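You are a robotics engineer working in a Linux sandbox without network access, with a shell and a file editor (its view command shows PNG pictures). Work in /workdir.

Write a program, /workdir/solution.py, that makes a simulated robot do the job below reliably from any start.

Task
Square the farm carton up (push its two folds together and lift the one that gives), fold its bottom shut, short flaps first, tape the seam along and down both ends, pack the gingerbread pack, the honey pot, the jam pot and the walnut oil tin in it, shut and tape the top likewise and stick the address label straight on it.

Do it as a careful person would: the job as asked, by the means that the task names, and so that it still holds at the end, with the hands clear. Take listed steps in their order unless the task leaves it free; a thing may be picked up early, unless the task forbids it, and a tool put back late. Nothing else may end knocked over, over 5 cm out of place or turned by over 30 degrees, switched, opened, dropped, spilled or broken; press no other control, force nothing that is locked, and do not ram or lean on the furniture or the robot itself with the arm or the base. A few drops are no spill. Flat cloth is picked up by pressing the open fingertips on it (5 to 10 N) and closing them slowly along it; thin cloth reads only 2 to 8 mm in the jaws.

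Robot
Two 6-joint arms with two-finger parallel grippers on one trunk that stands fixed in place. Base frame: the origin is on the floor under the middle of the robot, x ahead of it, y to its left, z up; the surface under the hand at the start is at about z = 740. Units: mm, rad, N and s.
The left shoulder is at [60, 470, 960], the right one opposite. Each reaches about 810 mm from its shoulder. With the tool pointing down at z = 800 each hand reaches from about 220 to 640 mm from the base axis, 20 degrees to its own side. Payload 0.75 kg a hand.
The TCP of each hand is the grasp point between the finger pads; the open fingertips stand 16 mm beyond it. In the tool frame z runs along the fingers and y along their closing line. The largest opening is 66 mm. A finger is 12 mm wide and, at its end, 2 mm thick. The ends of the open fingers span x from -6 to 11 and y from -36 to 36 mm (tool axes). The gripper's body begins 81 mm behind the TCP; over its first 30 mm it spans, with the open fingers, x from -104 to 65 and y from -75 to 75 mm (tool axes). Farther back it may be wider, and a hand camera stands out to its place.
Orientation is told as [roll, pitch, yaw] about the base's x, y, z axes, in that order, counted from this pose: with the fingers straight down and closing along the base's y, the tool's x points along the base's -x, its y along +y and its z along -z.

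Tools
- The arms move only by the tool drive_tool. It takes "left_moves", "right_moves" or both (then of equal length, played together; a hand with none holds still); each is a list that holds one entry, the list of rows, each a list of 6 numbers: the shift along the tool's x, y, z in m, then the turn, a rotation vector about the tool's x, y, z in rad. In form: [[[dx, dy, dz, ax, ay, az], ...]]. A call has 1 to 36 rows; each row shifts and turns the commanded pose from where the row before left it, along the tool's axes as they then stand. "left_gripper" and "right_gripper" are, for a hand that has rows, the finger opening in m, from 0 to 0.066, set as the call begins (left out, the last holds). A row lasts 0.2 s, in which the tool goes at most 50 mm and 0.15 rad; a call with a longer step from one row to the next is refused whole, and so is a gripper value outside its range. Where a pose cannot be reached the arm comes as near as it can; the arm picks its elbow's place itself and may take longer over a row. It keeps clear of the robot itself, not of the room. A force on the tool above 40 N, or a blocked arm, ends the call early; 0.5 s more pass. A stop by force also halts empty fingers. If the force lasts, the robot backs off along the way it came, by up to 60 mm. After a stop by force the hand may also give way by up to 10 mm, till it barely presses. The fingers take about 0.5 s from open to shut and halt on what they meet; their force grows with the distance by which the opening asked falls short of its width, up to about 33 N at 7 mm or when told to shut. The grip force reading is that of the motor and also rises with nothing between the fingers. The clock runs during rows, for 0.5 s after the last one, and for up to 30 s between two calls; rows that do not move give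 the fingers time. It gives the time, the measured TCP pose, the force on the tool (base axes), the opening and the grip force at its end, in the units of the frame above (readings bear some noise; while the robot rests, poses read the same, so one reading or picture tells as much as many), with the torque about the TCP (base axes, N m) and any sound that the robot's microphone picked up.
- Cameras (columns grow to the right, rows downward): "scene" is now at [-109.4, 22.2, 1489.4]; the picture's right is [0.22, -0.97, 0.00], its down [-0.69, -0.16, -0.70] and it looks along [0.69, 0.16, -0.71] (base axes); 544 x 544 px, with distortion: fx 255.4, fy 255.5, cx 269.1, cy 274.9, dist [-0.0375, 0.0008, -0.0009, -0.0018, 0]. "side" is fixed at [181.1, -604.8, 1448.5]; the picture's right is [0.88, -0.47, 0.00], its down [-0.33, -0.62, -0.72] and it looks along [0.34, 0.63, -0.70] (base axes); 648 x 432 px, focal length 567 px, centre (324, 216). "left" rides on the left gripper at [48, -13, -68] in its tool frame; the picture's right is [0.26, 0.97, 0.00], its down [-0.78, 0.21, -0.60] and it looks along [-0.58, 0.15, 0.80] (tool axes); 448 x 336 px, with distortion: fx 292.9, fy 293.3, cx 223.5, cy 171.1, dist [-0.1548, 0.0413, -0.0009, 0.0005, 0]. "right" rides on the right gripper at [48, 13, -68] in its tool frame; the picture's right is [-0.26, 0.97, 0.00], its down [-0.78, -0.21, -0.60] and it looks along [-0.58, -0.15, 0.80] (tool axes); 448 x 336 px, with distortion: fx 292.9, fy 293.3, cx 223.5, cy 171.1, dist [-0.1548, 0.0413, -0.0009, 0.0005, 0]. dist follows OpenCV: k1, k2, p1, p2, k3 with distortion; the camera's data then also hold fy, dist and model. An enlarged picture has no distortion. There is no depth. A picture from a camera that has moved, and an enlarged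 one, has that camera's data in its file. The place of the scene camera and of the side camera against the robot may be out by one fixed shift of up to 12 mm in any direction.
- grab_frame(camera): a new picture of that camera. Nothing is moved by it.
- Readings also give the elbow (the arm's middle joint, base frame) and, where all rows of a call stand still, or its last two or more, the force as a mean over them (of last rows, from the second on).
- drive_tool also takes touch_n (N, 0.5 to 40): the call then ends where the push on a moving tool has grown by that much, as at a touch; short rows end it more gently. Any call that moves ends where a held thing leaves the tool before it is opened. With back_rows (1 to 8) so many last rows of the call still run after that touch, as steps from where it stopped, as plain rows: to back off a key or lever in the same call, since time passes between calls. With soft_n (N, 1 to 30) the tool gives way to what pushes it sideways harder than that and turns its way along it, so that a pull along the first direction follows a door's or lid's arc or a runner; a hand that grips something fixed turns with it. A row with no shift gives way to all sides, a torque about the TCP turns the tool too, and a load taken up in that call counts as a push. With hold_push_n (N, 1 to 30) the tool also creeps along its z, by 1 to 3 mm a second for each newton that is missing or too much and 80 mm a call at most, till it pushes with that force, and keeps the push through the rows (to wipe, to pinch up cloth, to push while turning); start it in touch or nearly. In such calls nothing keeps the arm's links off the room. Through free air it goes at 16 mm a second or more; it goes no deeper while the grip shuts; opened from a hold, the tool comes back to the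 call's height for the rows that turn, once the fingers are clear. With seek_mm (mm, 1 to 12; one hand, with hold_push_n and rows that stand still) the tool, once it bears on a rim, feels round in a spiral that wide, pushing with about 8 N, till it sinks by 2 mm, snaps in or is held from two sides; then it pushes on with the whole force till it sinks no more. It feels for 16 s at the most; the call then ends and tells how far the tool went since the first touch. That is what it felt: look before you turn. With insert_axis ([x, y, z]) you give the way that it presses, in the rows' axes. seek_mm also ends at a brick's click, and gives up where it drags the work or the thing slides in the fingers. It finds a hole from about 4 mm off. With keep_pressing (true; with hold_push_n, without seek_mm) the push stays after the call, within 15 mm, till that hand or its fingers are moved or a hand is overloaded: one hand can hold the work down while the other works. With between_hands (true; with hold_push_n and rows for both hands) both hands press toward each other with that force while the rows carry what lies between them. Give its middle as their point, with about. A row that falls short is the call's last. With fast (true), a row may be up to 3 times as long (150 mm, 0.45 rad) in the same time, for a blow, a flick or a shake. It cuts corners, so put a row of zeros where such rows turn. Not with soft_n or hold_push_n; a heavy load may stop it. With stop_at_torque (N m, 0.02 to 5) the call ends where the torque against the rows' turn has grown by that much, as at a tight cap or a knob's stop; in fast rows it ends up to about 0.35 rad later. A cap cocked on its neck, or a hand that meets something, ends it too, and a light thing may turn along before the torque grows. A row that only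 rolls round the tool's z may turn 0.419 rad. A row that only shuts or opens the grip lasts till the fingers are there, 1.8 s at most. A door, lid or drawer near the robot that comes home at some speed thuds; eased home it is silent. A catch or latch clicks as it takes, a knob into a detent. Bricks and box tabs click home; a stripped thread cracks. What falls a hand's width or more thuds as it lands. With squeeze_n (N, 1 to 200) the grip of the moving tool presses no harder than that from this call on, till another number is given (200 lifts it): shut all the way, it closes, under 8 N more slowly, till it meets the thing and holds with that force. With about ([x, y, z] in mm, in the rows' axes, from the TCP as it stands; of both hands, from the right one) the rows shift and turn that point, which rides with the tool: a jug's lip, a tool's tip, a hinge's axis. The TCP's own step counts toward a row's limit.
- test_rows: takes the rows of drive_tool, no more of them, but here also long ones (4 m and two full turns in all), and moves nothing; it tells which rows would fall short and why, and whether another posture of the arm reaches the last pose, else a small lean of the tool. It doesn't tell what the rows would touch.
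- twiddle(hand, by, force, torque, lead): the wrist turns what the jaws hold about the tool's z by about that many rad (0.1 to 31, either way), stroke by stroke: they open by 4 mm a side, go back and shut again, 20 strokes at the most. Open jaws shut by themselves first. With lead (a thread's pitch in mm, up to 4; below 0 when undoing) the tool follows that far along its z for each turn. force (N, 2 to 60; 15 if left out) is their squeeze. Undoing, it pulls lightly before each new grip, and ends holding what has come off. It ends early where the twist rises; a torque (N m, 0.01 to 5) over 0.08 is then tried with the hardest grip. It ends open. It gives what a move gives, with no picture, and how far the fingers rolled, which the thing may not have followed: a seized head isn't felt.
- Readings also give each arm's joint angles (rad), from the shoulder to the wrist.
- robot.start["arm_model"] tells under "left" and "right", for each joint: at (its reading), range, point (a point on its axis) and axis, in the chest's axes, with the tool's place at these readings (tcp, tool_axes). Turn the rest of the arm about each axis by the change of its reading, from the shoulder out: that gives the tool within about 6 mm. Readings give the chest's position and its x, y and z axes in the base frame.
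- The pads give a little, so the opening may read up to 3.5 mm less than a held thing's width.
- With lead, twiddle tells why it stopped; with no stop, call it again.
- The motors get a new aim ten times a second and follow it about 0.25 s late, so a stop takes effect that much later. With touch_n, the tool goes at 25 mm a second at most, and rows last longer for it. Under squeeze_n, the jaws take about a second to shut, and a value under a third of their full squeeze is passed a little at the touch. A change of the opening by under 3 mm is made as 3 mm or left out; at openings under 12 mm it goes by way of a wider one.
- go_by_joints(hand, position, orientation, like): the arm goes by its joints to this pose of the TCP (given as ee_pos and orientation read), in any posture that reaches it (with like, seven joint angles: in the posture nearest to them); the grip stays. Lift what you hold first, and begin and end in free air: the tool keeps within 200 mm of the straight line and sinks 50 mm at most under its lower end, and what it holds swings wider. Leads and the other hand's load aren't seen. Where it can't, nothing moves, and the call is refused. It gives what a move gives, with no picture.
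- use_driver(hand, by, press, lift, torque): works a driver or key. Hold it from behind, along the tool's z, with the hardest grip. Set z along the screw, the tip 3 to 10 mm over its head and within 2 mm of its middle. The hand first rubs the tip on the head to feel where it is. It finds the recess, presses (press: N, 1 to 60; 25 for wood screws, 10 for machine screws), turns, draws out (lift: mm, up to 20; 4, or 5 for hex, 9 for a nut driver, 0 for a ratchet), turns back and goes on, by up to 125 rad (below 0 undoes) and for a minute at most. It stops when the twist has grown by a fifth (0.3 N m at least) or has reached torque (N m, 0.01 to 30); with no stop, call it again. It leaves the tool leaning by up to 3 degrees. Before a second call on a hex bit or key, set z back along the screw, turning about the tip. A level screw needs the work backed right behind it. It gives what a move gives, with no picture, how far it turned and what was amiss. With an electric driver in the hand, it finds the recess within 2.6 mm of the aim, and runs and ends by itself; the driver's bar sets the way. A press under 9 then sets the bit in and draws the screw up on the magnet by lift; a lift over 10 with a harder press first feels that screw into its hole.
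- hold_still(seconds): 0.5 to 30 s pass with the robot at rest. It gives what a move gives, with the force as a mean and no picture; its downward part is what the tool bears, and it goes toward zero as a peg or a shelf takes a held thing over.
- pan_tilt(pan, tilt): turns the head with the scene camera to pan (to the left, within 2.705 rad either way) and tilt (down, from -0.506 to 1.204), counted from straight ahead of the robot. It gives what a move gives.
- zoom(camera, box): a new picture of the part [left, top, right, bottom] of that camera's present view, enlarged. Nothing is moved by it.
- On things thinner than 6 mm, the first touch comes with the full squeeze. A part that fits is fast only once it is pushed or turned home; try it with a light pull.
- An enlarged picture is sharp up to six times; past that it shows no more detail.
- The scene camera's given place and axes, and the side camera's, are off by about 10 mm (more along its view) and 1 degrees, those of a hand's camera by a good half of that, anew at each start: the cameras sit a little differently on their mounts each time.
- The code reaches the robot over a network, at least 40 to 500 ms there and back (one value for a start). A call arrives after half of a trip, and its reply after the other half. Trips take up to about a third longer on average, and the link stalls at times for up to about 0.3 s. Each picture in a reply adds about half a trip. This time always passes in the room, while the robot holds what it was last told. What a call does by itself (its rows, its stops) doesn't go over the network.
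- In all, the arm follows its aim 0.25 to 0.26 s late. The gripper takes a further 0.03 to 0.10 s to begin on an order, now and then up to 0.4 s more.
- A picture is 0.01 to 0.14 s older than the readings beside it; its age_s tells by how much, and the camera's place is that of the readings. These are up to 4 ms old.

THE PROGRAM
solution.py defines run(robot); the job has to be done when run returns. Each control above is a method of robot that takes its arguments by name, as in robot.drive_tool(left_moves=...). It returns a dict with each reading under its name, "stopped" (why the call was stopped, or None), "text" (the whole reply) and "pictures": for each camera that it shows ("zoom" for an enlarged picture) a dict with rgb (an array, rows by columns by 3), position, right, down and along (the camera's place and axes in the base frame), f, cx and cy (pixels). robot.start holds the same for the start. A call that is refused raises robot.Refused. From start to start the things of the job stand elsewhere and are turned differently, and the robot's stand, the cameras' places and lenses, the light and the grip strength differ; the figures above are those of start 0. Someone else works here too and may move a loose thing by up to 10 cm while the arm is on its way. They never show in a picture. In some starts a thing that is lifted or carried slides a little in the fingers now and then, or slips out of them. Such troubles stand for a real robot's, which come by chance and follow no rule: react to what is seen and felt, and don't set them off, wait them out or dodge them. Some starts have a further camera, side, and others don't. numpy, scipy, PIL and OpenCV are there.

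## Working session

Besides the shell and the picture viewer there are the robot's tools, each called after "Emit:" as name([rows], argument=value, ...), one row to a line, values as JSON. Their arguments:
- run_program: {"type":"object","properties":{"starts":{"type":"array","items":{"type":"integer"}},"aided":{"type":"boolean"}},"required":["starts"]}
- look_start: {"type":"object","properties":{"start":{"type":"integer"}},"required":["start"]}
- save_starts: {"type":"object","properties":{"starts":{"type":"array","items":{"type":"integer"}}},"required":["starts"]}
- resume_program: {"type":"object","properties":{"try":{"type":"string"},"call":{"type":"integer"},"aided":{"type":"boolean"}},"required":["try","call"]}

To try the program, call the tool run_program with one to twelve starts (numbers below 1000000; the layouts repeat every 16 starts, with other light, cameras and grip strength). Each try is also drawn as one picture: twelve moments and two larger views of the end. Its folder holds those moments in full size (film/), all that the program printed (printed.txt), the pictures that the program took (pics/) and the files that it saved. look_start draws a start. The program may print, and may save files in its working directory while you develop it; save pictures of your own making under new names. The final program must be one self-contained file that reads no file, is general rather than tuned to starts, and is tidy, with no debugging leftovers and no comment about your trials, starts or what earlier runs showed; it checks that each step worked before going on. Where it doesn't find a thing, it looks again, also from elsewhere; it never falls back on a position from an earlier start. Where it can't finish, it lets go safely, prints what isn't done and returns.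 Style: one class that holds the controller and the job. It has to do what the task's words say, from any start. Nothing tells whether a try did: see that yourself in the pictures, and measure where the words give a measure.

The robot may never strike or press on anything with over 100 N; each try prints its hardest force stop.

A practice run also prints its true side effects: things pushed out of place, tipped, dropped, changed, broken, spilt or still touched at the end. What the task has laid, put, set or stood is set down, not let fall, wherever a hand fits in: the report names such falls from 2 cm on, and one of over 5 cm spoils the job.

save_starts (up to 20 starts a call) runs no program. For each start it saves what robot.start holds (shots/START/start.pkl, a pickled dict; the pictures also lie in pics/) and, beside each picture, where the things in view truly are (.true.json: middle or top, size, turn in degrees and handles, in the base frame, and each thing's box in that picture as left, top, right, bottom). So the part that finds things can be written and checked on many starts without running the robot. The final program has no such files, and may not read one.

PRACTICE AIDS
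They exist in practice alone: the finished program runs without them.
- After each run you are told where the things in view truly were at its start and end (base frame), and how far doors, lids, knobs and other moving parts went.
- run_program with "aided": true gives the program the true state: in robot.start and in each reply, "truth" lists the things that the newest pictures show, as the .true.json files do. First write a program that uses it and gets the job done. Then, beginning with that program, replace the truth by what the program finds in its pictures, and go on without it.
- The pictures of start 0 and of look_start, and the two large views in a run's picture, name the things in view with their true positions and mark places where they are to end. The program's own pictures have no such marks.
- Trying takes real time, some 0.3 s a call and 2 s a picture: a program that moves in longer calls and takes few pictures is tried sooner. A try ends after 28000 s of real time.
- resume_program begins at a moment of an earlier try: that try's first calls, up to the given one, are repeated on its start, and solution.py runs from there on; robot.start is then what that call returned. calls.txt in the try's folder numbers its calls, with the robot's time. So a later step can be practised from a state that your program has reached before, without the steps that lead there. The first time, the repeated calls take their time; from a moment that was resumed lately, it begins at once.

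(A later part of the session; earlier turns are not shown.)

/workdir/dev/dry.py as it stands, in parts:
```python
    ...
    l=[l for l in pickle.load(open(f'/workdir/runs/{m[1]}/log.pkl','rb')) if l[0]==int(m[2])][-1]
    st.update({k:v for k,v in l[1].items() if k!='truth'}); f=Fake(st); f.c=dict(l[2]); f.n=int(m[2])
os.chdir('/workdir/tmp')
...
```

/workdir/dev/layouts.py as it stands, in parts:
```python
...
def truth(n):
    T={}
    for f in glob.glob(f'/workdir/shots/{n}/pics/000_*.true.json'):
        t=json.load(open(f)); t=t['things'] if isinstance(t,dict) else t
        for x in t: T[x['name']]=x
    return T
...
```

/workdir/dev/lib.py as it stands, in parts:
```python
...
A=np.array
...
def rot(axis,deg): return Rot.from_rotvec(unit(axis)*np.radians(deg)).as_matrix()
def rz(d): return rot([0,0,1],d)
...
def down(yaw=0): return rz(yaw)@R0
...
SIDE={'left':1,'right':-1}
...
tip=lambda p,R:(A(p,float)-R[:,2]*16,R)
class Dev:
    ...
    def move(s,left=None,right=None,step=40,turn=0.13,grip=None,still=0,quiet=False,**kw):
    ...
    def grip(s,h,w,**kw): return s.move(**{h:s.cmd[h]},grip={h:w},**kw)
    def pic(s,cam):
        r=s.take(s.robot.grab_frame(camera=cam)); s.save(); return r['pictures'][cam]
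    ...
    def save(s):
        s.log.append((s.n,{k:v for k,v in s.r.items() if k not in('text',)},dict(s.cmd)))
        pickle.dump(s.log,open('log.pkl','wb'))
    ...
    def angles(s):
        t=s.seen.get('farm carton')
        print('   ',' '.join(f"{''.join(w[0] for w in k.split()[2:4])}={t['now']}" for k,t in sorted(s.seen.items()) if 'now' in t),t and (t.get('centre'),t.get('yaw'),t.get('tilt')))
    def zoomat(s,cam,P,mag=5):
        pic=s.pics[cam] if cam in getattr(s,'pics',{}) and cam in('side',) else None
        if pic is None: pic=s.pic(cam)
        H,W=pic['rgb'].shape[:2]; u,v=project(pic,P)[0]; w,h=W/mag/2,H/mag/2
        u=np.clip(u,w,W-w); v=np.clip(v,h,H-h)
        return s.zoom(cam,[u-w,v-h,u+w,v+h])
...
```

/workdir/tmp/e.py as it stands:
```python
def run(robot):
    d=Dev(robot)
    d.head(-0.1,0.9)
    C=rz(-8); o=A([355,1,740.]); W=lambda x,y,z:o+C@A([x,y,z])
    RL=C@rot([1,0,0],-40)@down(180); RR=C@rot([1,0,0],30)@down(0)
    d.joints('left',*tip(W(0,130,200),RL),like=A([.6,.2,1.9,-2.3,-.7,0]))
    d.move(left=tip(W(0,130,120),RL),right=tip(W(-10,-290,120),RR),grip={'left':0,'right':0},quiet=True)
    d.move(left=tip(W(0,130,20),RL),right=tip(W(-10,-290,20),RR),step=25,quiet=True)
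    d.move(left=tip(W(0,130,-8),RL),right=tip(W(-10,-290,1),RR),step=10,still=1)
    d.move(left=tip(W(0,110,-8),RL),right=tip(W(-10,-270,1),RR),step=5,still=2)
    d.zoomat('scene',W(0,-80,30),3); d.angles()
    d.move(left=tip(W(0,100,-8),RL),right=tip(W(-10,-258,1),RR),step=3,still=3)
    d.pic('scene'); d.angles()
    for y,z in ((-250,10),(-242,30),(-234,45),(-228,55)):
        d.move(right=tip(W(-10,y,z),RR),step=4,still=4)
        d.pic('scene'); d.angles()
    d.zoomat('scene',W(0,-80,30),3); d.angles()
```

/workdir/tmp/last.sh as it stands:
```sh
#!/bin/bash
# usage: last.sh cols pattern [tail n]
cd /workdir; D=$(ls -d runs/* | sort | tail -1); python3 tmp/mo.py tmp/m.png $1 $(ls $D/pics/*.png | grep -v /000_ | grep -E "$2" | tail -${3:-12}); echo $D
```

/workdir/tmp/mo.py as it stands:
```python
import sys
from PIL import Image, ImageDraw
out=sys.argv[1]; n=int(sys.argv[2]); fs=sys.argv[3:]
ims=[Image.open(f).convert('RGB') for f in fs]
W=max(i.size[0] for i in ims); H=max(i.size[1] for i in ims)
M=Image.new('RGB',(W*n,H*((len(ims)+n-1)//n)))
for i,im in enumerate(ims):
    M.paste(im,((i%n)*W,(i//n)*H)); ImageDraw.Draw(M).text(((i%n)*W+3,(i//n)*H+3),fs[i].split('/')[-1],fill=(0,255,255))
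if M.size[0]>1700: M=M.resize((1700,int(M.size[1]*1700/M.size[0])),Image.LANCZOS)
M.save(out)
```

Emit:
resume_program(try="026_start12", call=57, aided=true)

```text
start 12: the program ran to its end; ended at 130 s after 21 calls; force stops 0; side effects: fp carton left bottom is still touched; fp carton right bottom is still touched; picture: runs/027_start12/film.png
truly, at the start (base frame, mm): farm carton middle [400.0, -40.0, 742.0], turned -90.0 degrees; gingerbread pack middle [360.0, 322.0, 761.0], turned -69.0 degrees; farm carton inside top [350.0, -40.0, 823.0], turned -90.0 degrees; honey pot middle [310.0, -380.0, 769.0], turned -90.0 degrees; jam pot middle [384.0, -382.0, 769.0], turned -62.0 degrees; walnut oil tin middle [252.0, 181.0, 774.0], turned 102.0 degrees; address label middle [498.0, 200.0, 815.0], turned -90.0 degrees; label feeder middle [531.0, 200.0, 777.0], turned -90.0 degrees; farm carton left wall middle [400.0, -10.0, 748.0], turned to 2.0 degrees (shut 90.0, open 0.0); farm carton left bottom flap middle [308.0, -10.0, 748.0], turned to 0.0 degrees (shut 90.0, open 0.0); farm carton left top flap middle [492.0, -10.0, 748.0], turned to 0.0 degrees (shut 90.0, open 0.0); farm carton front bottom flap middle [304.0, -40.0, 742.0], turned to 0.0 degrees (shut 90.0, open 0.0); farm carton front top flap middle [496.0, -40.0, 742.0], turned to 0.0 degrees (shut 90.0, open 0.0); farm carton back bottom flap middle [304.0, -200.0, 751.0], turned to 0.0 degrees (shut 90.0, open 0.0); farm carton back wall middle [400.0, -200.0, 751.0], turned to 178.0 degrees (shut 90.0, open 0.0); farm carton back top flap middle [496.0, -200.0, 751.0], turned to 0.0 degrees (shut 90.0, open 0.0)
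truly, at the end (base frame, mm): farm carton middle [225.0, 8.0, 872.0], turned -88.0 degrees; gingerbread pack middle [360.0, 322.0, 761.0], turned -69.0 degrees; farm carton inside top [306.0, 11.0, 924.0], turned -88.0 degrees; honey pot middle [310.0, -380.0, 769.0], turned -90.0 degrees; jam pot middle [558.0, -398.0, 769.0], turned -63.0 degrees; walnut oil tin middle [252.0, 181.0, 774.0], turned 102.0 degrees; address label middle [498.0, 200.0, 815.0], turned -90.0 degrees; farm carton right bottom flap middle [309.0, -108.0, 967.0], turned to 1.5 degrees (shut 90.0, open 0.0); farm carton left bottom flap middle [301.0, 113.0, 967.0], turned to 1.5 degrees (shut 90.0, open 0.0); farm carton left wall middle [303.0, 114.0, 874.0], turned to 83.9 degrees (shut 90.0, open 0.0); farm carton right wall middle [311.0, -109.0, 874.0], turned to 83.9 degrees (shut 90.0, open 0.0); farm carton back bottom flap middle [386.0, -3.0, 973.0], turned to 0.0 degrees (shut 90.0, open 0.0); farm carton front bottom flap middle [223.0, 8.0, 969.0], turned to 0.2 degrees (shut 90.0, open 0.0); farm carton back wall middle [389.0, -3.0, 876.0], turned to 96.1 degrees (shut 90.0, open 0.0); farm carton left top flap middle [305.0, 115.0, 782.0], turned to 0.0 degrees (shut 90.0, open 0.0); farm carton right top flap middle [313.0, -109.0, 782.0], turned to 0.2 degrees (shut 90.0, open 0.0)
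truly, parts that move: farm carton left wall turns from 90 (shut) to 0 (open) degrees: 2 at the start, 2 to 102.2 on the way, 83.9 at the end; farm carton left bottom flap turns from 90 (shut) to 0 (open) degrees: 0 at the start, -1.7 to 1.7 on the way, 1.5 at the end; farm carton left top flap turns from 90 (shut) to 0 (open) degrees: 0 at the start, 0 to 0 on the way, 0 at the end; farm carton front bottom flap turns from 90 (shut) to 0 (open) degrees: 0 at the start, 0 to 0.2 on the way, 0.2 at the end; farm carton front top flap turns from 90 (shut) to 0 (open) degrees: 0 at the start, 0 to 0 on the way, 0 at the end; farm carton back bottom flap turns from 90 (shut) to 0 (open) degrees: 0 at the start, 0 to 0 on the way, 0 at the end; farm carton back wall turns from 90 (shut) to 0 (open) degrees: 178 at the start, 77.8 to 178 on the way, 96.1 at the end; farm carton back top flap turns from 90 (shut) to 0 (open) degrees: 0 at the start, 0 to 0 on the way, 0 at the end
    bb=0.0 bt=0.0 bw=102.0 fb=0.2 lb=0.0 lt=0.0 lw=78.0 rb=0.1 rw=78.0 ([409.0, -48.0, 742.0], -90.0, 0)
#59 t108 l p(399,148,1006) e(-1,-1,-13) er(1,1,0) F(0,0,-5) w65.7
#59 t108 r p(400,-168,1023) e(0,2,-13) er(0,2,0) F(1,1,-5) w65.9
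#60 t111 l p(243,37,1007) e(1,3,2) er(0,0,0) F(0,11,-1) w65.7
#60 t111 r p(243,-185,1010) e(1,1,5) er(1,0,0) F(2,0,2) w65.9
#61 t113 l p(244,32,882) e(1,-1,7) er(-1,-1,0) F(0,-3,4) w65.7
#61 t113 r p(244,-184,882) e(2,2,7) er(1,0,0) F(0,2,4) w65.9
#62 t115 l p(298,41,838) e(2,-2,7) er(-1,-1,0) F(0,0,2) w65.7
#62 t115 r p(296,-177,836) e(0,0,5) er(0,0,0) F(-4,-5,4) w65.9
    bb=0.0 bt=0.0 bw=102.3 fb=0.2 lb=0.0 lt=0.0 lw=77.7 rb=0.1 rt=0.2 rw=77.7 ([413.0, -49.0, 742.0], -89.0, 0)
#67 t118 l p(301,44,837) e(5,1,6) er(-1,-1,1) F(-1,2,5) w2.7
#67 t118 r p(298,-180,834) e(2,-3,3) er(1,0,-1) F(-1,-5,4) w2.7
    bb=0.0 bw=105.1 fb=0.2 lb=1.7 lt=0.0 lw=74.9 rb=5.8 rt=0.2 rw=74.9 ([416.0, -46.0, 742.0], -89.0, 0)
#69 t121 l p(311,78,928) e(3,2,-7) er(1,-1,0) F(0,1,-3) w2.4
#69 t121 r p(306,-143,927) e(-2,0,-9) er(-1,0,0) F(0,0,-7) w2.7
    bb=0.0 bw=94.0 fb=0.2 lb=-1.7 lt=0.0 lw=86.0 rb=2.8 rt=0.2 rw=86.0 ([376.0, -30.0, 791.0], -89.0, 24)
#71 t124 l p(315,103,1023) e(-3,-1,4) er(0,-1,0) F(-10,9,-6) w2.4
#71 t124 r p(315,-115,1023) e(-2,1,4) er(1,0,0) F(-8,-7,-5) w2.5
    bb=0.0 bw=95.1 fb=0.2 lb=-1.7 lt=0.0 lw=84.9 rb=3.3 rt=0.2 rw=84.9 ([294.0, -1.0, 871.0], -87.0, 58)
#73 t126 l p(319,109,1044) e(-1,-1,4) er(0,-1,0) F(-14,12,-8) w2.4
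#73 t126 r p(320,-108,1043) e(0,2,3) er(0,-1,0) F(-14,-10,-6) w2.5
    bb=0.0 bw=95.0 fb=0.2 lb=-0.3 lt=0.0 lw=85.0 rb=4.0 rt=0.2 rw=85.0 ([236.0, 4.0, 915.0], -87.0, 83)
#76 t129 l p(321,110,991) e(1,0,6) er(-1,0,0) F(13,-9,14) w2.4
#76 t129 r p(319,-107,995) e(-1,3,10) er(1,0,0) F(11,10,16) w2.7
    bb=0.0 bw=96.1 fb=0.2 lb=1.5 lt=0.0 lw=83.9 rb=1.6 rt=0.2 rw=83.9 ([225.0, 8.0, 872.0], -88.0, 89)
```

```bash
cd /workdir; tail -3 runs/027_start12/calls.txt; tmp/last.sh 4 'scene|side|left|right|zoom' 12
```

```text
76 129.0 s drive_tool
77 129.2 s grab_frame
78 129.5 s grab_frame
runs/027_start12
```

View /workdir/tmp/m.png

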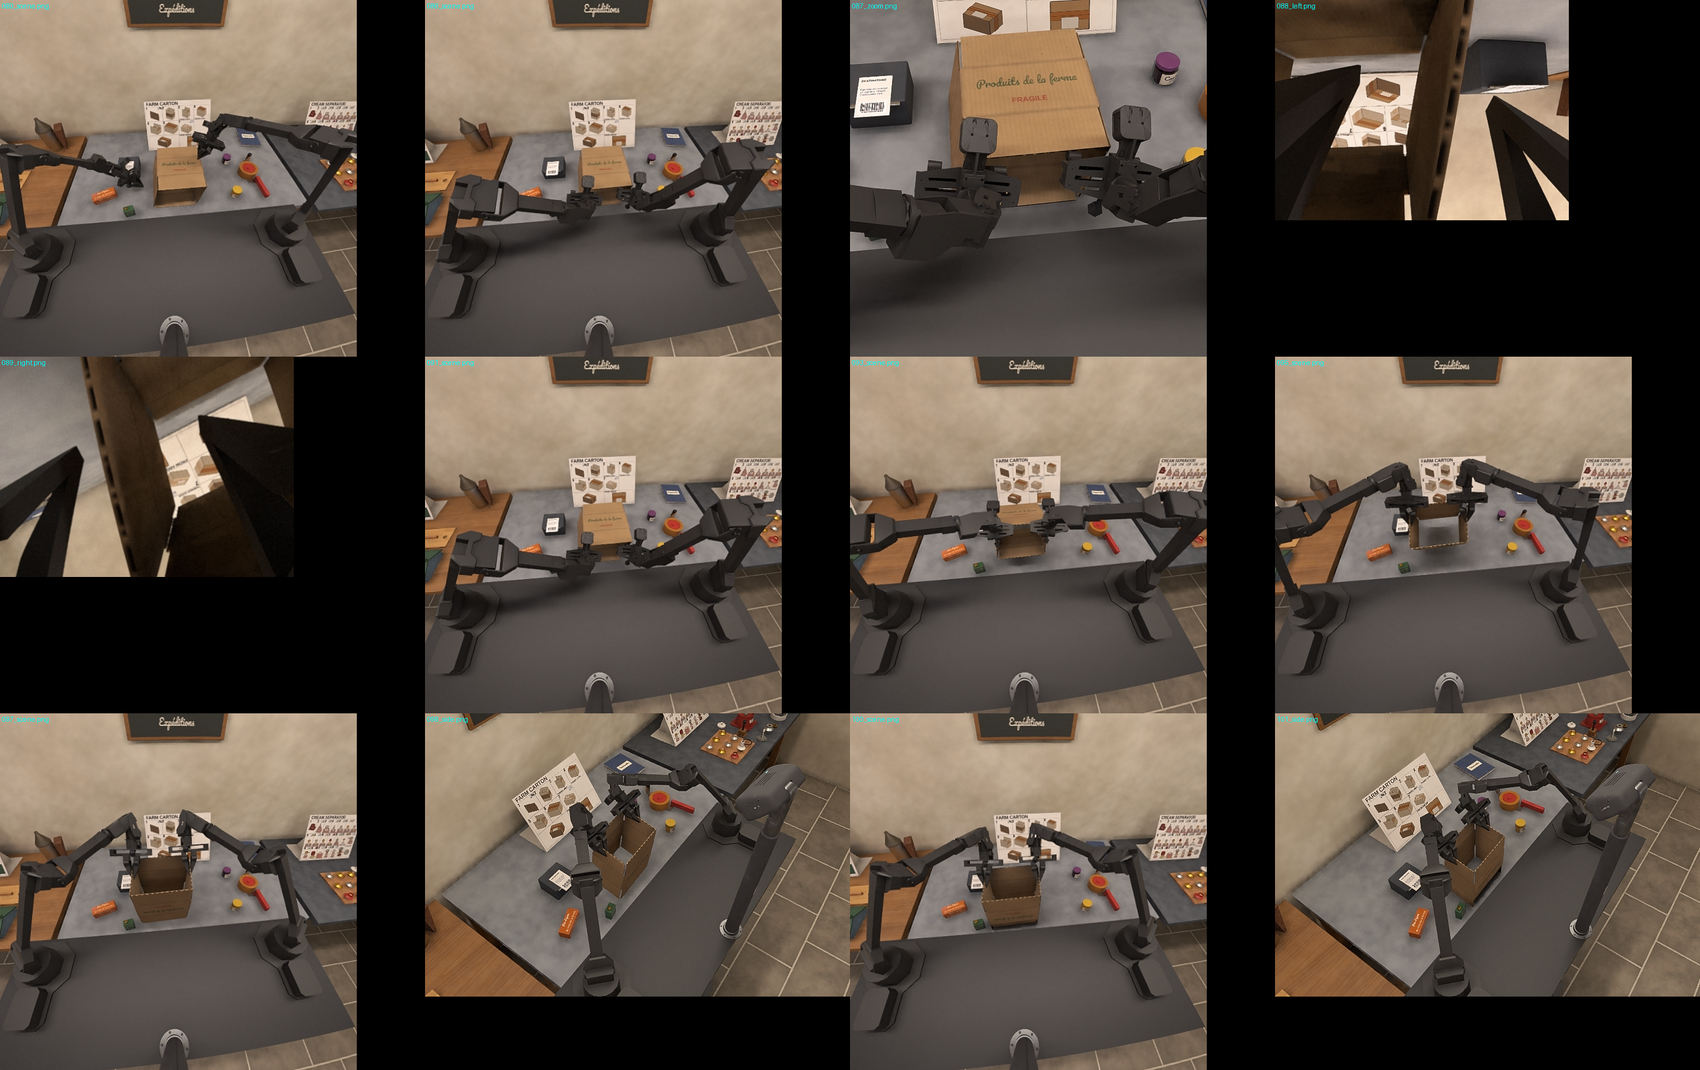

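```bash
cd /workdir; cat >> dev/lib.py <<'E'
def boxframe(d):
    """bottom-up carton: centre of the closed face, rotation"""
    s=d.seen; a,b=A(s['farm carton']['centre']),A(s['farm carton back wall']['centre'])
    c=(a+b)/2; return A([c[0],c[1],928.]),rz(s['farm carton']['yaw']+90)
E
dev/mk 12 <<'E'
def run(robot):
    d=Dev(robot,'027_start12',78)
    d.move(**{h:d.cmd[h] for h in SIDE},grip={'left':50,'right':50},still=3)
    d.move(**{h:d.cmd[h][0]-d.cmd[h][1][:,2]*30+[0,0,45] for h in SIDE},step=15)
    d.pic('scene'); d.angles(); o,C=boxframe(d)
    def push(ph,lean,r=62,off=0):
        a=np.radians(ph)
        return {h:tip(o+C@A([10,s*(110-r*np.sin(a)+off*np.cos(a)),r*np.cos(a)+off*np.sin(a)]),C@rot([0,1,0],-12)@rot([1,0,0],-s*lean)@down(0)) for h,s in SIDE.items()}
    def seq(L,**k):
        W=[push(*x) for x in L]; d.move(**{h:[w[h] for w in W] for h in SIDE},**k)
    d.move(**push(0,40,125,35),grip={'left':0,'right':0})
    d.move(**push(0,40,62,30),step=20); d.pic('scene'); d.angles()
    seq([(0,40,62,4),(20,38,62,4),(40,35,62,4)],step=10,still=1); d.pic('scene'); d.angles()
    seq([(55,32,62,4),(70,28,62,4),(90,25,62,2)],step=10,still=1); d.pic('scene'); d.angles()
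    seq([(105,20,62,0),(120,15,62,0)],step=8,still=1); d.pic('scene'); d.angles()
    seq([(135,15,62,0),(145,15,62,0)],step=8,still=1); d.pic('scene'); d.angles(); d.pic('side')
    seq([(120,15,62,0),(90,20,62,0),(60,25,62,20),(30,30,90,20),(10,30,130,20)],step=12,still=1); d.pic('scene'); d.angles();d.zoomat('scene',o,3)
E
```

```text
dry ok {'left': array([0.88, 0.48, 0.95, 0.2 , 1.19, 0.8 ]), 'right': array([ 0.41, -0.07,  1.71,  0.44,  1.13,  0.24])}DRY call 80 left row 4 unreachable (335,110,1039) last q [0.73 0.7  0.77 0.54 2.15 0.92] alts []
DRY call 80 right row 4 unreachable (335,-110,1039) last q [0.73 0.7  0.77 0.54 2.15 0.92] alts []
```

Emit:
resume_program(try="027_start12", call=78, aided=true)

```text
start 12: the program crashed; ended at 133 s after 2 calls; force stops 0; side effects: none; picture: runs/028_start12/film.png
truly, at the start (base frame, mm): farm carton middle [400.0, -40.0, 742.0], turned -90.0 degrees; gingerbread pack middle [360.0, 322.0, 761.0], turned -69.0 degrees; farm carton inside top [350.0, -40.0, 823.0], turned -90.0 degrees; honey pot middle [310.0, -380.0, 769.0], turned -90.0 degrees; jam pot middle [384.0, -382.0, 769.0], turned -62.0 degrees; walnut oil tin middle [252.0, 181.0, 774.0], turned 102.0 degrees; address label middle [498.0, 200.0, 815.0], turned -90.0 degrees; label feeder middle [531.0, 200.0, 777.0], turned -90.0 degrees; farm carton left wall middle [400.0, -10.0, 748.0], turned to 2.0 degrees (shut 90.0, open 0.0); farm carton left bottom flap middle [308.0, -10.0, 748.0], turned to 0.0 degrees (shut 90.0, open 0.0); farm carton left top flap middle [492.0, -10.0, 748.0], turned to 0.0 degrees (shut 90.0, open 0.0); farm carton front bottom flap middle [304.0, -40.0, 742.0], turned to 0.0 degrees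 (shut 90.0, open 0.0); farm carton front top flap middle [496.0, -40.0, 742.0], turned to 0.0 degrees (shut 90.0, open 0.0); farm carton back bottom flap middle [304.0, -200.0, 751.0], turned to 0.0 degrees (shut 90.0, open 0.0); farm carton back wall middle [400.0, -200.0, 751.0], turned to 178.0 degrees (shut 90.0, open 0.0); farm carton back top flap middle [496.0, -200.0, 751.0], turned to 0.0 degrees (shut 90.0, open 0.0)
truly, at the end (base frame, mm): farm carton middle [232.0, 9.0, 876.0], turned -88.0 degrees; gingerbread pack middle [360.0, 322.0, 761.0], turned -69.0 degrees; farm carton inside top [313.0, 12.0, 926.0], turned -88.0 degrees; honey pot middle [310.0, -380.0, 769.0], turned -90.0 degrees; jam pot middle [558.0, -398.0, 769.0], turned -63.0 degrees; walnut oil tin middle [252.0, 181.0, 774.0], turned 102.0 degrees; address label middle [498.0, 200.0, 815.0], turned -90.0 degrees; farm carton right bottom flap middle [317.0, -108.0, 969.0], turned to 1.4 degrees (shut 90.0, open 0.0); farm carton left bottom flap middle [310.0, 113.0, 969.0], turned to 1.5 degrees (shut 90.0, open 0.0); farm carton back bottom flap middle [395.0, -4.0, 973.0], turned to 0.0 degrees (shut 90.0, open 0.0); farm carton front bottom flap middle [232.0, 9.0, 973.0], turned to 0.2 degrees (shut 90.0, open 0.0); farm carton right wall middle [317.0, -109.0, 876.0], turned to 83.6 degrees (shut 90.0, open 0.0); farm carton left wall middle [310.0, 115.0, 876.0], turned to 83.6 degrees (shut 90.0, open 0.0); farm carton back wall middle [395.0, -4.0, 876.0], turned to 96.4 degrees (shut 90.0, open 0.0); farm carton right top flap middle [317.0, -109.0, 784.0], turned to 0.2 degrees (shut 90.0, open 0.0); farm carton left top flap middle [310.0, 115.0, 784.0], turned to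 0.0 degrees (shut 90.0, open 0.0)
truly, parts that move: farm carton left wall turns from 90 (shut) to 0 (open) degrees: 2 at the start, 2 to 86 on the way, 83.6 at the end; farm carton left bottom flap turns from 90 (shut) to 0 (open) degrees: 0 at the start, -1.7 to 1.7 on the way, 1.5 at the end; farm carton left top flap turns from 90 (shut) to 0 (open) degrees: 0 at the start, 0 to 0 on the way, 0 at the end; farm carton front bottom flap turns from 90 (shut) to 0 (open) degrees: 0 at the start, 0 to 0.2 on the way, 0.2 at the end; farm carton front top flap turns from 90 (shut) to 0 (open) degrees: 0 at the start, 0 to 0 on the way, 0 at the end; farm carton back bottom flap turns from 90 (shut) to 0 (open) degrees: 0 at the start, 0 to 0 on the way, 0 at the end; farm carton back wall turns from 90 (shut) to 0 (open) degrees: 178 at the start, 94 to 178 on the way, 96.4 at the end; farm carton back top flap turns from 90 (shut) to 0 (open) degrees: 0 at the start, 0 to 0 on the way, 0 at the end
#79 t132 l p(322,110,987) e(2,0,2) er(0,0,0) F(6,-4,4) w49.6
#79 t132 r p(321,-109,990) e(1,1,4) er(0,0,0) F(2,0,2) w49.6
Traceback (most recent call last):
  File "solution.py", line 185, in run
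    d.move(**{h:d.cmd[h][0]-d.cmd[h][1][:,2]*30+[0,0,45] for h in SIDE},step=15)
    ~~~~~~^^^^^^^^^^^^^^^^^^^^^^^^^^^^^^^^^^^^^^^^^^^^^^^^^^^^^^^^^^^^^^^^^^^^^^
  File "solution.py", line 114, in move
    if short: s.save(); raise RuntimeError(str(short))
                        ^^^^^^^^^^^^^^^^^^^^^^^^^^^^^^
RuntimeError: [('left hand out of reach, approached as far as the arm can', 'row 4 (row 4: joint 5 at its end (1 is at the shoulder); short by 5.0 mm and 0.0 rad)'), ('right hand out of reach, approached as far as the arm can', 'row 4 (row 4: joint 5 at its end (1 is at the shoulder); short by 5.0 mm and 0.0 rad)')]
```

```bash
cd /workdir; ls runs | tail -2; grep -c boxframe dev/lib.py; cat > tmp/new.py <<'E'
import re
s=open('/workdir/dev/lib.py').read()
if 'truth.pkl' not in s:
    s=s.replace("s.log.append((s.n,{k:v for k,v in s.r.items() if k not in('text',)},dict(s.cmd)))","s.log.append((s.n,{k:v for k,v in s.r.items() if k not in('text',)},dict(s.cmd)))  # truth.pkl: kept in s.r['truth']")
open('/workdir/dev/lib.py','w').write(s)
s=open('/workdir/dev/dry.py').read()
s=s.replace("st.update({k:v for k,v in l[1].items() if k!='truth'})","st.update(l[1])")
open('/workdir/dev/dry.py','w').write(s)
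E
python3 tmp/new.py
dev/mk 12 <<'E'
def run(robot):
    d=Dev(robot,'027_start12',78)
    d.move(**{h:d.cmd[h] for h in SIDE},grip={'left':50,'right':50},still=3)
    d.move(**{h:(d.cmd[h][0]+[10,0,65],rot([0,1,0],15)@down(0)) for h in SIDE},step=15)
    d.pic('scene'); d.angles(); o,C=boxframe(d)
    def push(ph,lean,r=62,off=0):
        a=np.radians(ph)
        return {h:tip(o+C@A([10,s*(110-r*np.sin(a)+off*np.cos(a)),r*np.cos(a)+off*np.sin(a)]),C@rot([0,1,0],-12)@rot([1,0,0],-s*lean)@down(0)) for h,s in SIDE.items()}
    def seq(L,**k):
        W=[push(*x) for x in L]; d.move(**{h:[w[h] for w in W] for h in SIDE},**k)
    d.move(**push(0,40,125,35),grip={'left':0,'right':0})
    d.move(**push(0,40,62,30),step=20); d.pic('scene'); d.angles()
    seq([(0,40,62,4),(20,38,62,4),(40,35,62,4)],step=10,still=1); d.pic('scene'); d.angles()
    seq([(55,32,62,4),(70,28,62,4),(90,25,62,2)],step=10,still=1); d.pic('scene'); d.angles()
    seq([(105,20,62,0),(120,15,62,0)],step=8,still=1); d.pic('scene'); d.angles()
    seq([(135,15,62,0),(145,15,62,0)],step=8,still=1); d.pic('scene'); d.angles(); d.pic('side')
    seq([(120,15,62,0),(90,20,62,0),(60,25,62,20),(30,30,90,20),(10,30,130,20)],step=12,still=1); d.pic('scene'); d.angles();d.zoomat('scene',o,3)
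E
```

```text
027_start12
028_start12
1
dry ok {'left': array([ 0.88, -0.1 ,  1.74,  0.2 ,  0.97,  0.79]), 'right': array([ 0.85, -0.06,  1.7 ,  0.26,  1.  ,  0.67])}
```

Emit:
resume_program(try="027_start12", call=78, aided=true)

```text
start 12: the program ran to its end; ended at 153 s after 19 calls; force stops 0; side effects: none; picture: runs/029_start12/film.png
truly, at the start (base frame, mm): farm carton middle [400.0, -40.0, 742.0], turned -90.0 degrees; gingerbread pack middle [360.0, 322.0, 761.0], turned -69.0 degrees; farm carton inside top [350.0, -40.0, 823.0], turned -90.0 degrees; honey pot middle [310.0, -380.0, 769.0], turned -90.0 degrees; jam pot middle [384.0, -382.0, 769.0], turned -62.0 degrees; walnut oil tin middle [252.0, 181.0, 774.0], turned 102.0 degrees; address label middle [498.0, 200.0, 815.0], turned -90.0 degrees; label feeder middle [531.0, 200.0, 777.0], turned -90.0 degrees; farm carton left wall middle [400.0, -10.0, 748.0], turned to 2.0 degrees (shut 90.0, open 0.0); farm carton left bottom flap middle [308.0, -10.0, 748.0], turned to 0.0 degrees (shut 90.0, open 0.0); farm carton left top flap middle [492.0, -10.0, 748.0], turned to 0.0 degrees (shut 90.0, open 0.0); farm carton front bottom flap middle [304.0, -40.0, 742.0], turned to 0.0 degrees (shut 90.0, open 0.0); farm carton front top flap middle [496.0, -40.0, 742.0], turned to 0.0 degrees (shut 90.0, open 0.0); farm carton back bottom flap middle [304.0, -200.0, 751.0], turned to 0.0 degrees (shut 90.0, open 0.0); farm carton back wall middle [400.0, -200.0, 751.0], turned to 178.0 degrees (shut 90.0, open 0.0); farm carton back top flap middle [496.0, -200.0, 751.0], turned to 0.0 degrees (shut 90.0, open 0.0)
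truly, at the end (base frame, mm): farm carton middle [233.0, 3.0, 876.0], turned -89.0 degrees; gingerbread pack middle [360.0, 322.0, 761.0], turned -69.0 degrees; farm carton inside top [315.0, 5.0, 926.0], turned -89.0 degrees; honey pot middle [310.0, -380.0, 769.0], turned -90.0 degrees; jam pot middle [558.0, -398.0, 769.0], turned -63.0 degrees; walnut oil tin middle [252.0, 181.0, 774.0], turned 102.0 degrees; address label middle [498.0, 200.0, 815.0], turned -90.0 degrees; farm carton right bottom flap middle [318.0, -72.0, 941.0], turned to 72.3 degrees (shut 90.0, open 0.0); farm carton left bottom flap middle [312.0, 74.0, 938.0], turned to 76.4 degrees (shut 90.0, open 0.0); farm carton back bottom flap middle [398.0, 0.0, 973.0], turned to -1.3 degrees (shut 90.0, open 0.0); farm carton front bottom flap middle [232.0, 3.0, 973.0], turned to -1.4 degrees (shut 90.0, open 0.0); farm carton left wall middle [313.0, 113.0, 876.0], turned to 87.6 degrees (shut 90.0, open 0.0); farm carton right wall middle [318.0, -111.0, 876.0], turned to 87.6 degrees (shut 90.0, open 0.0); farm carton back wall middle [397.0, 0.0, 876.0], turned to 92.4 degrees (shut 90.0, open 0.0); farm carton left top flap middle [313.0, 113.0, 784.0], turned to 0.0 degrees (shut 90.0, open 0.0); farm carton right top flap middle [317.0, -110.0, 784.0], turned to 0.2 degrees (shut 90.0, open 0.0)
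truly, parts that move: farm carton left wall turns from 90 (shut) to 0 (open) degrees: 2 at the start, 2 to 87.6 on the way, 87.6 at the end; farm carton left bottom flap turns from 90 (shut) to 0 (open) degrees: 0 at the start, 0 to 140.6 on the way, 76.4 at the end; farm carton left top flap turns from 90 (shut) to 0 (open) degrees: 0 at the start, 0 to 0 on the way, 0 at the end; farm carton front bottom flap turns from 90 (shut) to 0 (open) degrees: 0 at the start, -1.5 to 0.2 on the way, -1.4 at the end; farm carton front top flap turns from 90 (shut) to 0 (open) degrees: 0 at the start, 0 to 0 on the way, 0 at the end; farm carton back bottom flap turns from 90 (shut) to 0 (open) degrees: 0 at the start, -1.5 to 0 on the way, -1.3 at the end; farm carton back wall turns from 90 (shut) to 0 (open) degrees: 178 at the start, 92.4 to 178 on the way, 92.4 at the end; farm carton back top flap turns from 90 (shut) to 0 (open) degrees: 0 at the start, 0 to 0 on the way, 0 at the end
#79 t132 l p(322,110,987) e(2,0,2) er(0,0,0) F(6,-4,4) w49.6
#79 t132 r p(321,-109,990) e(1,1,4) er(0,0,0) F(2,0,2) w49.6
#80 t133 l p(331,109,1039) e(1,-1,-11) er(1,1,0) F(4,-4,0) w49.6
#80 t133 r p(332,-109,1037) e(2,1,-13) er(-1,2,0) F(6,5,1) w49.6
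    bb=0.0 bw=96.4 fb=0.2 lb=1.5 lt=0.0 lw=83.6 rb=1.4 rt=0.2 rw=83.6 ([232.0, 9.0, 876.0], -88.0, 90)
#82 t136 l p(316,156,1062) e(0,-2,-2) er(1,1,0) F(7,-6,2) w0.0
#82 t136 r p(327,-150,1061) e(1,2,-4) er(-1,1,1) F(7,6,2) w0.0
#83 t137 l p(316,154,1012) e(0,1,10) er(0,-1,0) F(2,1,5) w0.0
#83 t137 r p(326,-148,1010) e(0,0,8) er(0,0,0) F(2,-1,4) w0.0
    bb=0.0 bw=96.4 fb=0.2 lb=1.5 lt=0.0 lw=83.6 rb=1.4 rt=0.2 rw=83.6 ([232.0, 9.0, 876.0], -88.0, 90)
#85 t140 l p(319,91,995) e(1,6,4) er(0,-1,0) F(-6,13,-1) w0.0
#85 t140 r p(325,-85,993) e(2,-5,3) er(0,0,0) F(-6,-11,-2) w0.0
    bb=-1.5 bw=95.8 fb=-1.4 lb=36.9 lt=0.0 lw=84.3 rb=36.6 rt=0.2 rw=84.2 ([235.0, 7.0, 876.0], -88.0, 90)
#87 t142 l p(321,61,951) e(3,4,7) er(0,-1,0) F(-4,10,2) w0.0
#87 t142 r p(323,-54,951) e(1,-2,7) er(0,0,0) F(-4,-9,3) w0.0
    bb=-1.5 bw=92.4 fb=-1.5 lb=88.7 lt=0.0 lw=87.6 rb=87.3 rt=0.2 rw=87.6 ([236.0, 3.0, 876.0], -89.0, 90)
#89 t145 l p(319,64,921) e(1,1,8) er(-1,-1,0) F(-4,7,2) w0.0
#89 t145 r p(322,-56,920) e(0,1,8) er(1,-1,0) F(-4,-7,3) w0.0
    bb=-1.5 bw=92.4 fb=-1.5 lb=119.1 lt=0.0 lw=87.6 rb=116.0 rt=0.2 rw=87.6 ([236.0, 3.0, 876.0], -89.0, 90)
#91 t147 l p(319,76,901) e(1,-6,9) er(-1,-1,-1) F(5,-10,10) w0.0
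#91 t147 r p(323,-66,905) e(0,10,12) er(1,-2,2) F(3,11,12) w0.0
    bb=-1.2 bw=92.4 fb=-1.5 lb=140.6 lt=0.0 lw=87.6 rb=132.8 rt=0.2 rw=87.6 ([235.0, 2.0, 876.0], -89.0, 90)
#94 t152 l p(316,117,1062) e(-1,-1,-11) er(1,1,0) F(0,-1,-5) w0.0
#94 t152 r p(324,-110,1061) e(-1,2,-12) er(-1,1,0) F(0,2,-5) w0.0
    bb=-1.3 bw=92.4 fb=-1.4 lb=76.4 lt=0.0 lw=87.6 rb=72.3 rt=0.2 rw=87.6 ([233.0, 3.0, 876.0], -89.0, 90)
```

```bash
cd /workdir; tmp/last.sh 4 'scene|side|left|right|zoom' 8
```

```text
runs/029_start12
```

View /workdir/tmp/m.png

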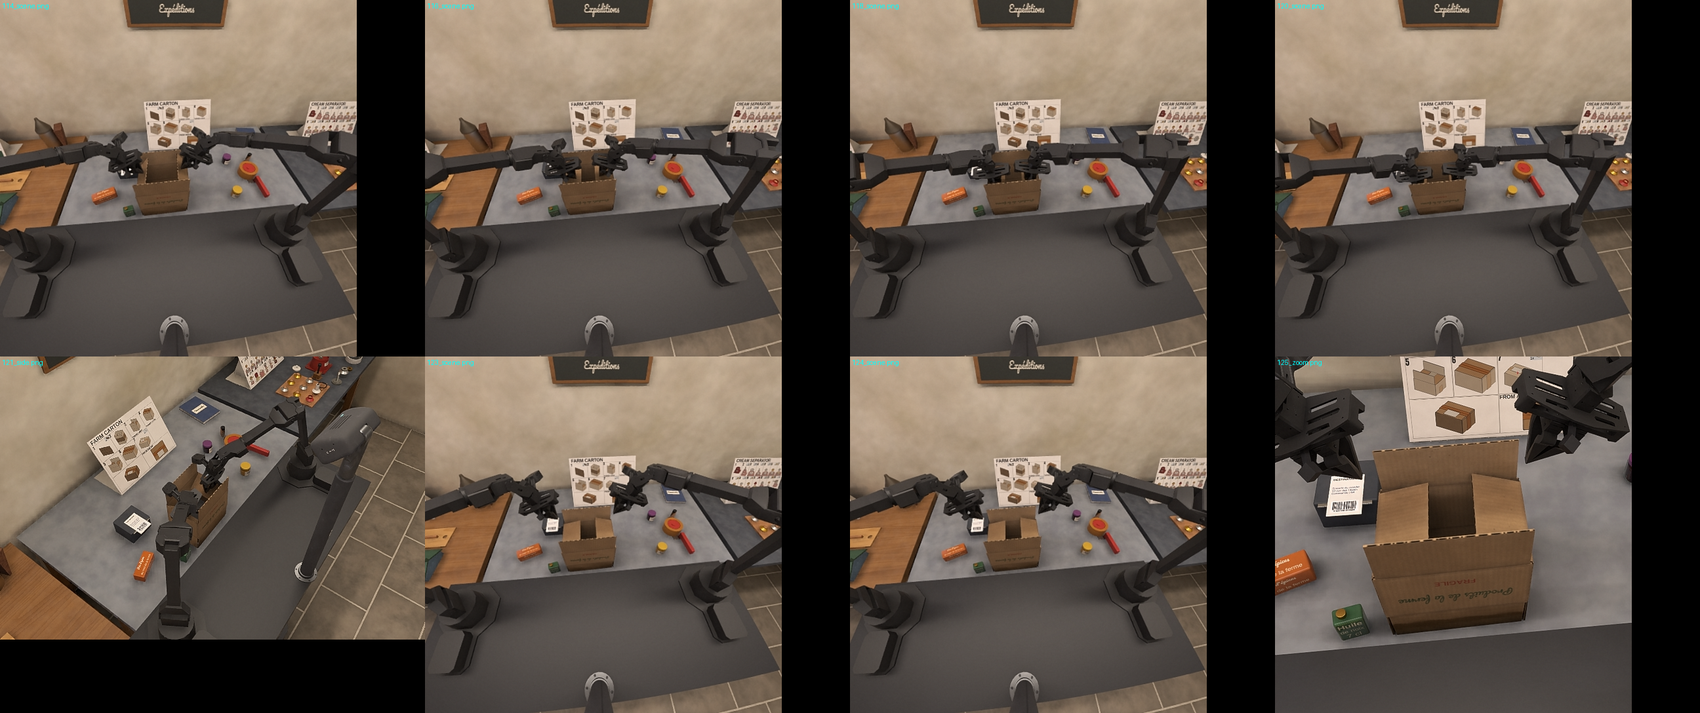

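```bash
cd /workdir
dev/mk 12 <<'E'
def run(robot):
    d=Dev(robot,'029_start12',97)
    d.pic('scene'); o,C=boxframe(d)
    d.move(left=([300,260,1100],down(0)),right=(o+C@A([-82,0,135]),C@down(-90)),grip={'right':50})
    d.move(right=o+C@A([-82,0,55]),step=15,still=1)
    d.grip('right',0,still=3); d.pic('scene'); d.angles()
    o1=A([350,-40,928.]); y0=np.degrees(np.arctan2(C[1,0],C[0,0]))
    def at(k): 
        Q=rz(y0+(90-y0)*k); return (o+(o1-o)*k+Q@A([-82,0,60]),Q@down(-90))
    d.move(right=[at(k) for k in np.linspace(.1,.5,5)],step=12,turn=0.09,still=1); d.pic('scene'); d.angles()
    d.move(right=[at(k) for k in np.linspace(.6,1,5)],step=12,turn=0.09,still=1); d.pic('scene'); d.angles()
    d.grip('right',50,still=2); d.move(right=d.cmd['right'][0]+[0,0,75],step=20); d.pic('scene'); d.angles()
    o,C=boxframe(d); C=C@rz(-90)
    def push(ph,lean,r=62,off=0):
        a=np.radians(ph)
        return {h:tip(o+C@A([-10,s*(80-r*np.sin(a)+off*np.cos(a)),4+r*np.cos(a)+off*np.sin(a)]),C@rot([1,0,0],-s*lean)@down(0)) for h,s in SIDE.items()}
    def seq(L,**k):
        W=[push(*x) for x in L]; d.move(**{h:[w[h] for w in W] for h in SIDE},**k)
    d.move(**push(0,40,125,35),grip={'left':0,'right':0})
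    d.move(**push(0,40,62,30),step=20); d.pic('scene'); d.angles()
    seq([(0,40,62,4),(20,40,62,4)],step=8,still=1); d.pic('scene'); d.angles()
    seq([(40,40,60,4)],step=8,still=1); d.pic('scene'); d.angles()
    seq([(55,40,55,4),(70,40,52,2)],step=8,still=1); d.pic('scene'); d.angles()
    seq([(90,40,50,-8)],step=8,still=1); d.pic('scene'); d.angles(); d.zoomat('scene',o,3)
E
```

```text
dry ok {'left': array([0.68, 0.57, 0.72, 0.39, 2.03, 0.01]), 'right': array([ 1.39,  0.53,  1.38,  2.39, -1.19,  0.08])}DRY call 110 left row 8 unreachable (386,108,1081) last q [0.68 0.57 0.72 0.39 2.03 0.01] alts []
DRY call 110 right row 13 unreachable (190,9,1069) last q [ 1.53  0.35  1.2  -0.65  1.51  2.96] alts [array([ 1.568,  0.422,  1.105,  2.443, -1.591, -0.043])]
DRY call 110 right joint jump 3.1 [ 1.57  0.42  1.1   2.44 -1.59 -0.04]
DRY call 111 left row 1 unreachable (439,14,1054) last q [0.68 0.57 0.72 0.39 2.03 0.01] alts []
DRY call 113 left row 1 unreachable (429,13,1006) last q [0.68 0.57 0.72 0.39 2.03 0.01] alts []
DRY call 115 left row 1 unreachable (382,13,1000) last q [0.68 0.57 0.72 0.39 2.03 0.01] alts []
DRY call 117 left row 1 unreachable (366,12,986) last q [0.68 0.57 0.72 0.39 2.03 0.01] alts []
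DRY call 119 left row 1 unreachable (356,12,957) last q [0.68 0.57 0.72 0.39 2.03 0.01] alts []
```

```bash
cd /workdir; sed "s/o,C=boxframe(d); C=C@rz(-90)/o,C=boxframe(d); C=rz((d.seen['farm carton']['yaw']+45)%90-45)/" tmp/exp.py > tmp/e.py; dev/mk 12 < tmp/e.py
```

```text
dry ok {'left': array([0.89, 0.23, 1.87, 0.77, 0.61, 0.36]), 'right': array([0.88, 0.24, 1.84, 0.77, 0.64, 0.33])}
```

Emit:
resume_program(try="029_start12", call=97, aided=true)

```text
start 12: the program ran to its end; ended at 183 s after 25 calls; force stops 3, the hardest at 47 N; side effects: fp carton back bottom is still touched; fp carton front bottom is still touched; picture: runs/030_start12/film.png
truly, at the start (base frame, mm): farm carton middle [400.0, -40.0, 742.0], turned -90.0 degrees; gingerbread pack middle [360.0, 322.0, 761.0], turned -69.0 degrees; farm carton inside top [350.0, -40.0, 823.0], turned -90.0 degrees; honey pot middle [310.0, -380.0, 769.0], turned -90.0 degrees; jam pot middle [384.0, -382.0, 769.0], turned -62.0 degrees; walnut oil tin middle [252.0, 181.0, 774.0], turned 102.0 degrees; address label middle [498.0, 200.0, 815.0], turned -90.0 degrees; label feeder middle [531.0, 200.0, 777.0], turned -90.0 degrees; farm carton left wall middle [400.0, -10.0, 748.0], turned to 2.0 degrees (shut 90.0, open 0.0); farm carton left bottom flap middle [308.0, -10.0, 748.0], turned to 0.0 degrees (shut 90.0, open 0.0); farm carton left top flap middle [492.0, -10.0, 748.0], turned to 0.0 degrees (shut 90.0, open 0.0); farm carton front bottom flap middle [304.0, -40.0, 742.0], turned to 0.0 degrees (shut 90.0, open 0.0); farm carton front top flap middle [496.0, -40.0, 742.0], turned to 0.0 degrees (shut 90.0, open 0.0); farm carton back bottom flap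 middle [304.0, -200.0, 751.0], turned to 0.0 degrees (shut 90.0, open 0.0); farm carton back wall middle [400.0, -200.0, 751.0], turned to 178.0 degrees (shut 90.0, open 0.0); farm carton back top flap middle [496.0, -200.0, 751.0], turned to 0.0 degrees (shut 90.0, open 0.0)
truly, at the end (base frame, mm): farm carton middle [368.0, -134.0, 876.0], turned -4.0 degrees; gingerbread pack middle [360.0, 322.0, 761.0], turned -69.0 degrees; farm carton inside top [374.0, -53.0, 926.0], turned -4.0 degrees; honey pot middle [310.0, -380.0, 769.0], turned -90.0 degrees; jam pot middle [558.0, -398.0, 769.0], turned -63.0 degrees; walnut oil tin middle [252.0, 181.0, 774.0], turned 102.0 degrees; address label middle [498.0, 200.0, 815.0], turned -90.0 degrees; farm carton front bottom flap middle [368.0, -128.0, 972.0], turned to 9.2 degrees (shut 90.0, open 0.0); farm carton back bottom flap middle [381.0, 24.0, 972.0], turned to 7.3 degrees (shut 90.0, open 0.0); farm carton left bottom flap middle [302.0, -47.0, 938.0], turned to 76.2 degrees (shut 90.0, open 0.0); farm carton back wall middle [381.0, 29.0, 876.0], turned to 90.4 degrees (shut 90.0, open 0.0); farm carton right bottom flap middle [447.0, -58.0, 940.0], turned to 72.6 degrees (shut 90.0, open 0.0); farm carton left wall middle [263.0, -44.0, 876.0], turned to 89.6 degrees (shut 90.0, open 0.0); farm carton right wall middle [486.0, -61.0, 876.0], turned to 89.6 degrees (shut 90.0, open 0.0); farm carton back top flap middle [381.0, 28.0, 780.0], turned to 1.8 degrees (shut 90.0, open 0.0); farm carton front top flap middle [368.0, -131.0, 780.0], turned to 4.4 degrees (shut 90.0, open 0.0)
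truly, parts that move: farm carton left wall turns from 90 (shut) to 0 (open) degrees: 2 at the start, 2 to 89.6 on the way, 89.6 at the end; farm carton left bottom flap turns from 90 (shut) to 0 (open) degrees: 0 at the start, 0 to 140.6 on the way, 76.2 at the end; farm carton left top flap turns from 90 (shut) to 0 (open) degrees: 0 at the start, 0 to 0 on the way, 0 at the end; farm carton front bottom flap turns from 90 (shut) to 0 (open) degrees: 0 at the start, -2.5 to 9.4 on the way, 9.2 at the end; farm carton front top flap turns from 90 (shut) to 0 (open) degrees: 0 at the start, 0 to 5.2 on the way, 4.4 at the end; farm carton back bottom flap turns from 90 (shut) to 0 (open) degrees: 0 at the start, -1.5 to 7.6 on the way, 7.3 at the end; farm carton back wall turns from 90 (shut) to 0 (open) degrees: 178 at the start, 90.4 to 178 on the way, 90.4 at the end; farm carton back top flap turns from 90 (shut) to 0 (open) degrees: 0 at the start, 0 to 1.8 on the way, 1.8 at the end
er(-2,0,0) F(5,14,2) w2.4
    bb=-1.3 bw=92.6 fb=-0.6 ft=5.0 lb=76.3 lt=0.0 lw=87.4 rb=72.2 rw=87.4 ([236.0, 2.0, 876.0], -92.0, 90)
#103 t164 r p(273,-76,979) e(-2,2,-9) er(-2,0,0) F(6,12,2) w2.4
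    bb=-1.3 bw=92.7 fb=-1.2 ft=5.0 lb=76.3 lt=0.0 lw=87.3 rb=72.2 rw=87.3 ([272.0, -78.0, 885.0], -48.0, 93)
#105 t167 r p(347,-121,991) e(-3,1,3) er(0,0,0) F(-5,-6,-2) w2.4
    bb=-1.2 bw=92.8 fb=-2.5 ft=5.0 lb=76.3 lt=0.0 lw=87.2 rb=72.2 rw=87.2 ([345.0, -127.0, 897.0], -4.0, 94)
#107 t169 r p(348,-121,991) e(-2,1,3) er(0,0,0) F(-3,-1,0) w49.6
#108 t170 r p(348,-122,1065) e(-2,0,2) er(0,0,0) F(-8,-8,-5) w49.6
    bb=-1.1 bw=92.7 fb=-1.4 ft=5.2 lb=76.0 lw=87.3 rb=71.7 rt=0.2 rw=87.3 ([342.0, -134.0, 876.0], -3.0, 90)
#110 t173 l p(344,78,1072) e(-2,4,3) er(0,0,0) F(-7,8,-4) w0.0
#110 t173 r p(333,-176,1065) e(0,1,-4) er(-1,1,0) F(7,5,3) w0.0
#111 t174 l p(346,69,1016) e(1,1,10) er(0,-1,0) F(2,0,4) w0.0
#111 t174 r p(333,-172,1014) e(0,0,8) er(0,0,0) F(1,-1,3) w0.0
    bb=-1.1 bt=1.2 bw=92.7 fb=-1.4 ft=5.2 lb=76.0 lw=87.3 rb=71.7 rw=87.3 ([342.0, -134.0, 876.0], -3.0, 90)
#113 t177 l p(350,33,1008) e(7,13,4) er(1,-1,1) F(-11,27,1) w0.0
#113 t177 r p(339,-136,1008) e(3,-12,4) er(-1,0,0) F(-8,-23,5) w0.0
    bb=7.6 bt=0.8 bw=90.4 fb=9.4 ft=5.1 lb=76.1 lw=89.6 rb=72.1 rw=89.6 ([348.0, -136.0, 876.0], -5.0, 90)
#115 t178 l p(358,34,1009) e(0,0,0) er(0,0,0) F(2,0,4) w0.0
#115 t178 r p(346,-136,1008) e(0,0,0) er(0,0,0) F(3,-1,3) w0.0
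   STOPPED stopped in row 3 (left hand): the force on the tool passed its limit at 42 N (the readings are from after the stop); the commanded pose is now the mea
    bb=7.3 bt=0.8 bw=90.4 fb=9.3 ft=5.1 lb=76.1 lw=89.6 rb=72.3 rw=89.6 ([356.0, -135.0, 876.0], -6.0, 90)
#117 t180 l p(361,34,1008) e(0,0,0) er(0,0,0) F(0,2,2) w0.0
#117 t180 r p(351,-137,1008) e(0,0,0) er(0,0,0) F(-2,-2,1) w0.0
   STOPPED stopped in row 6 (left hand): the force on the tool passed its limit at 45 N (the readings are from after the stop); the commanded pose is now the mea
    bb=7.3 bt=1.2 bw=90.4 fb=9.2 ft=4.9 lb=76.2 lw=89.6 rb=72.5 rw=89.6 ([361.0, -135.0, 876.0], -5.0, 90)
#119 t182 l p(366,35,1008) e(0,0,0) er(0,0,0) F(-2,6,0) w0.0
#119 t182 r p(358,-137,1006) e(0,0,0) er(0,0,0) F(1,-2,1) w0.0
   STOPPED stopped in row 6 (right hand): the force on the tool passed its limit at 47 N (the readings are from after the stop); the commanded pose is now the me
    bb=7.4 bt=1.8 bw=90.4 fb=9.3 ft=4.4 lb=76.2 lw=89.6 rb=72.6 rw=89.6 ([368.0, -134.0, 876.0], -4.0, 90)
```

```bash
cd /workdir; tmp/last.sh 4 'scene|side|left|right|zoom' 12
```

```text
runs/030_start12
```

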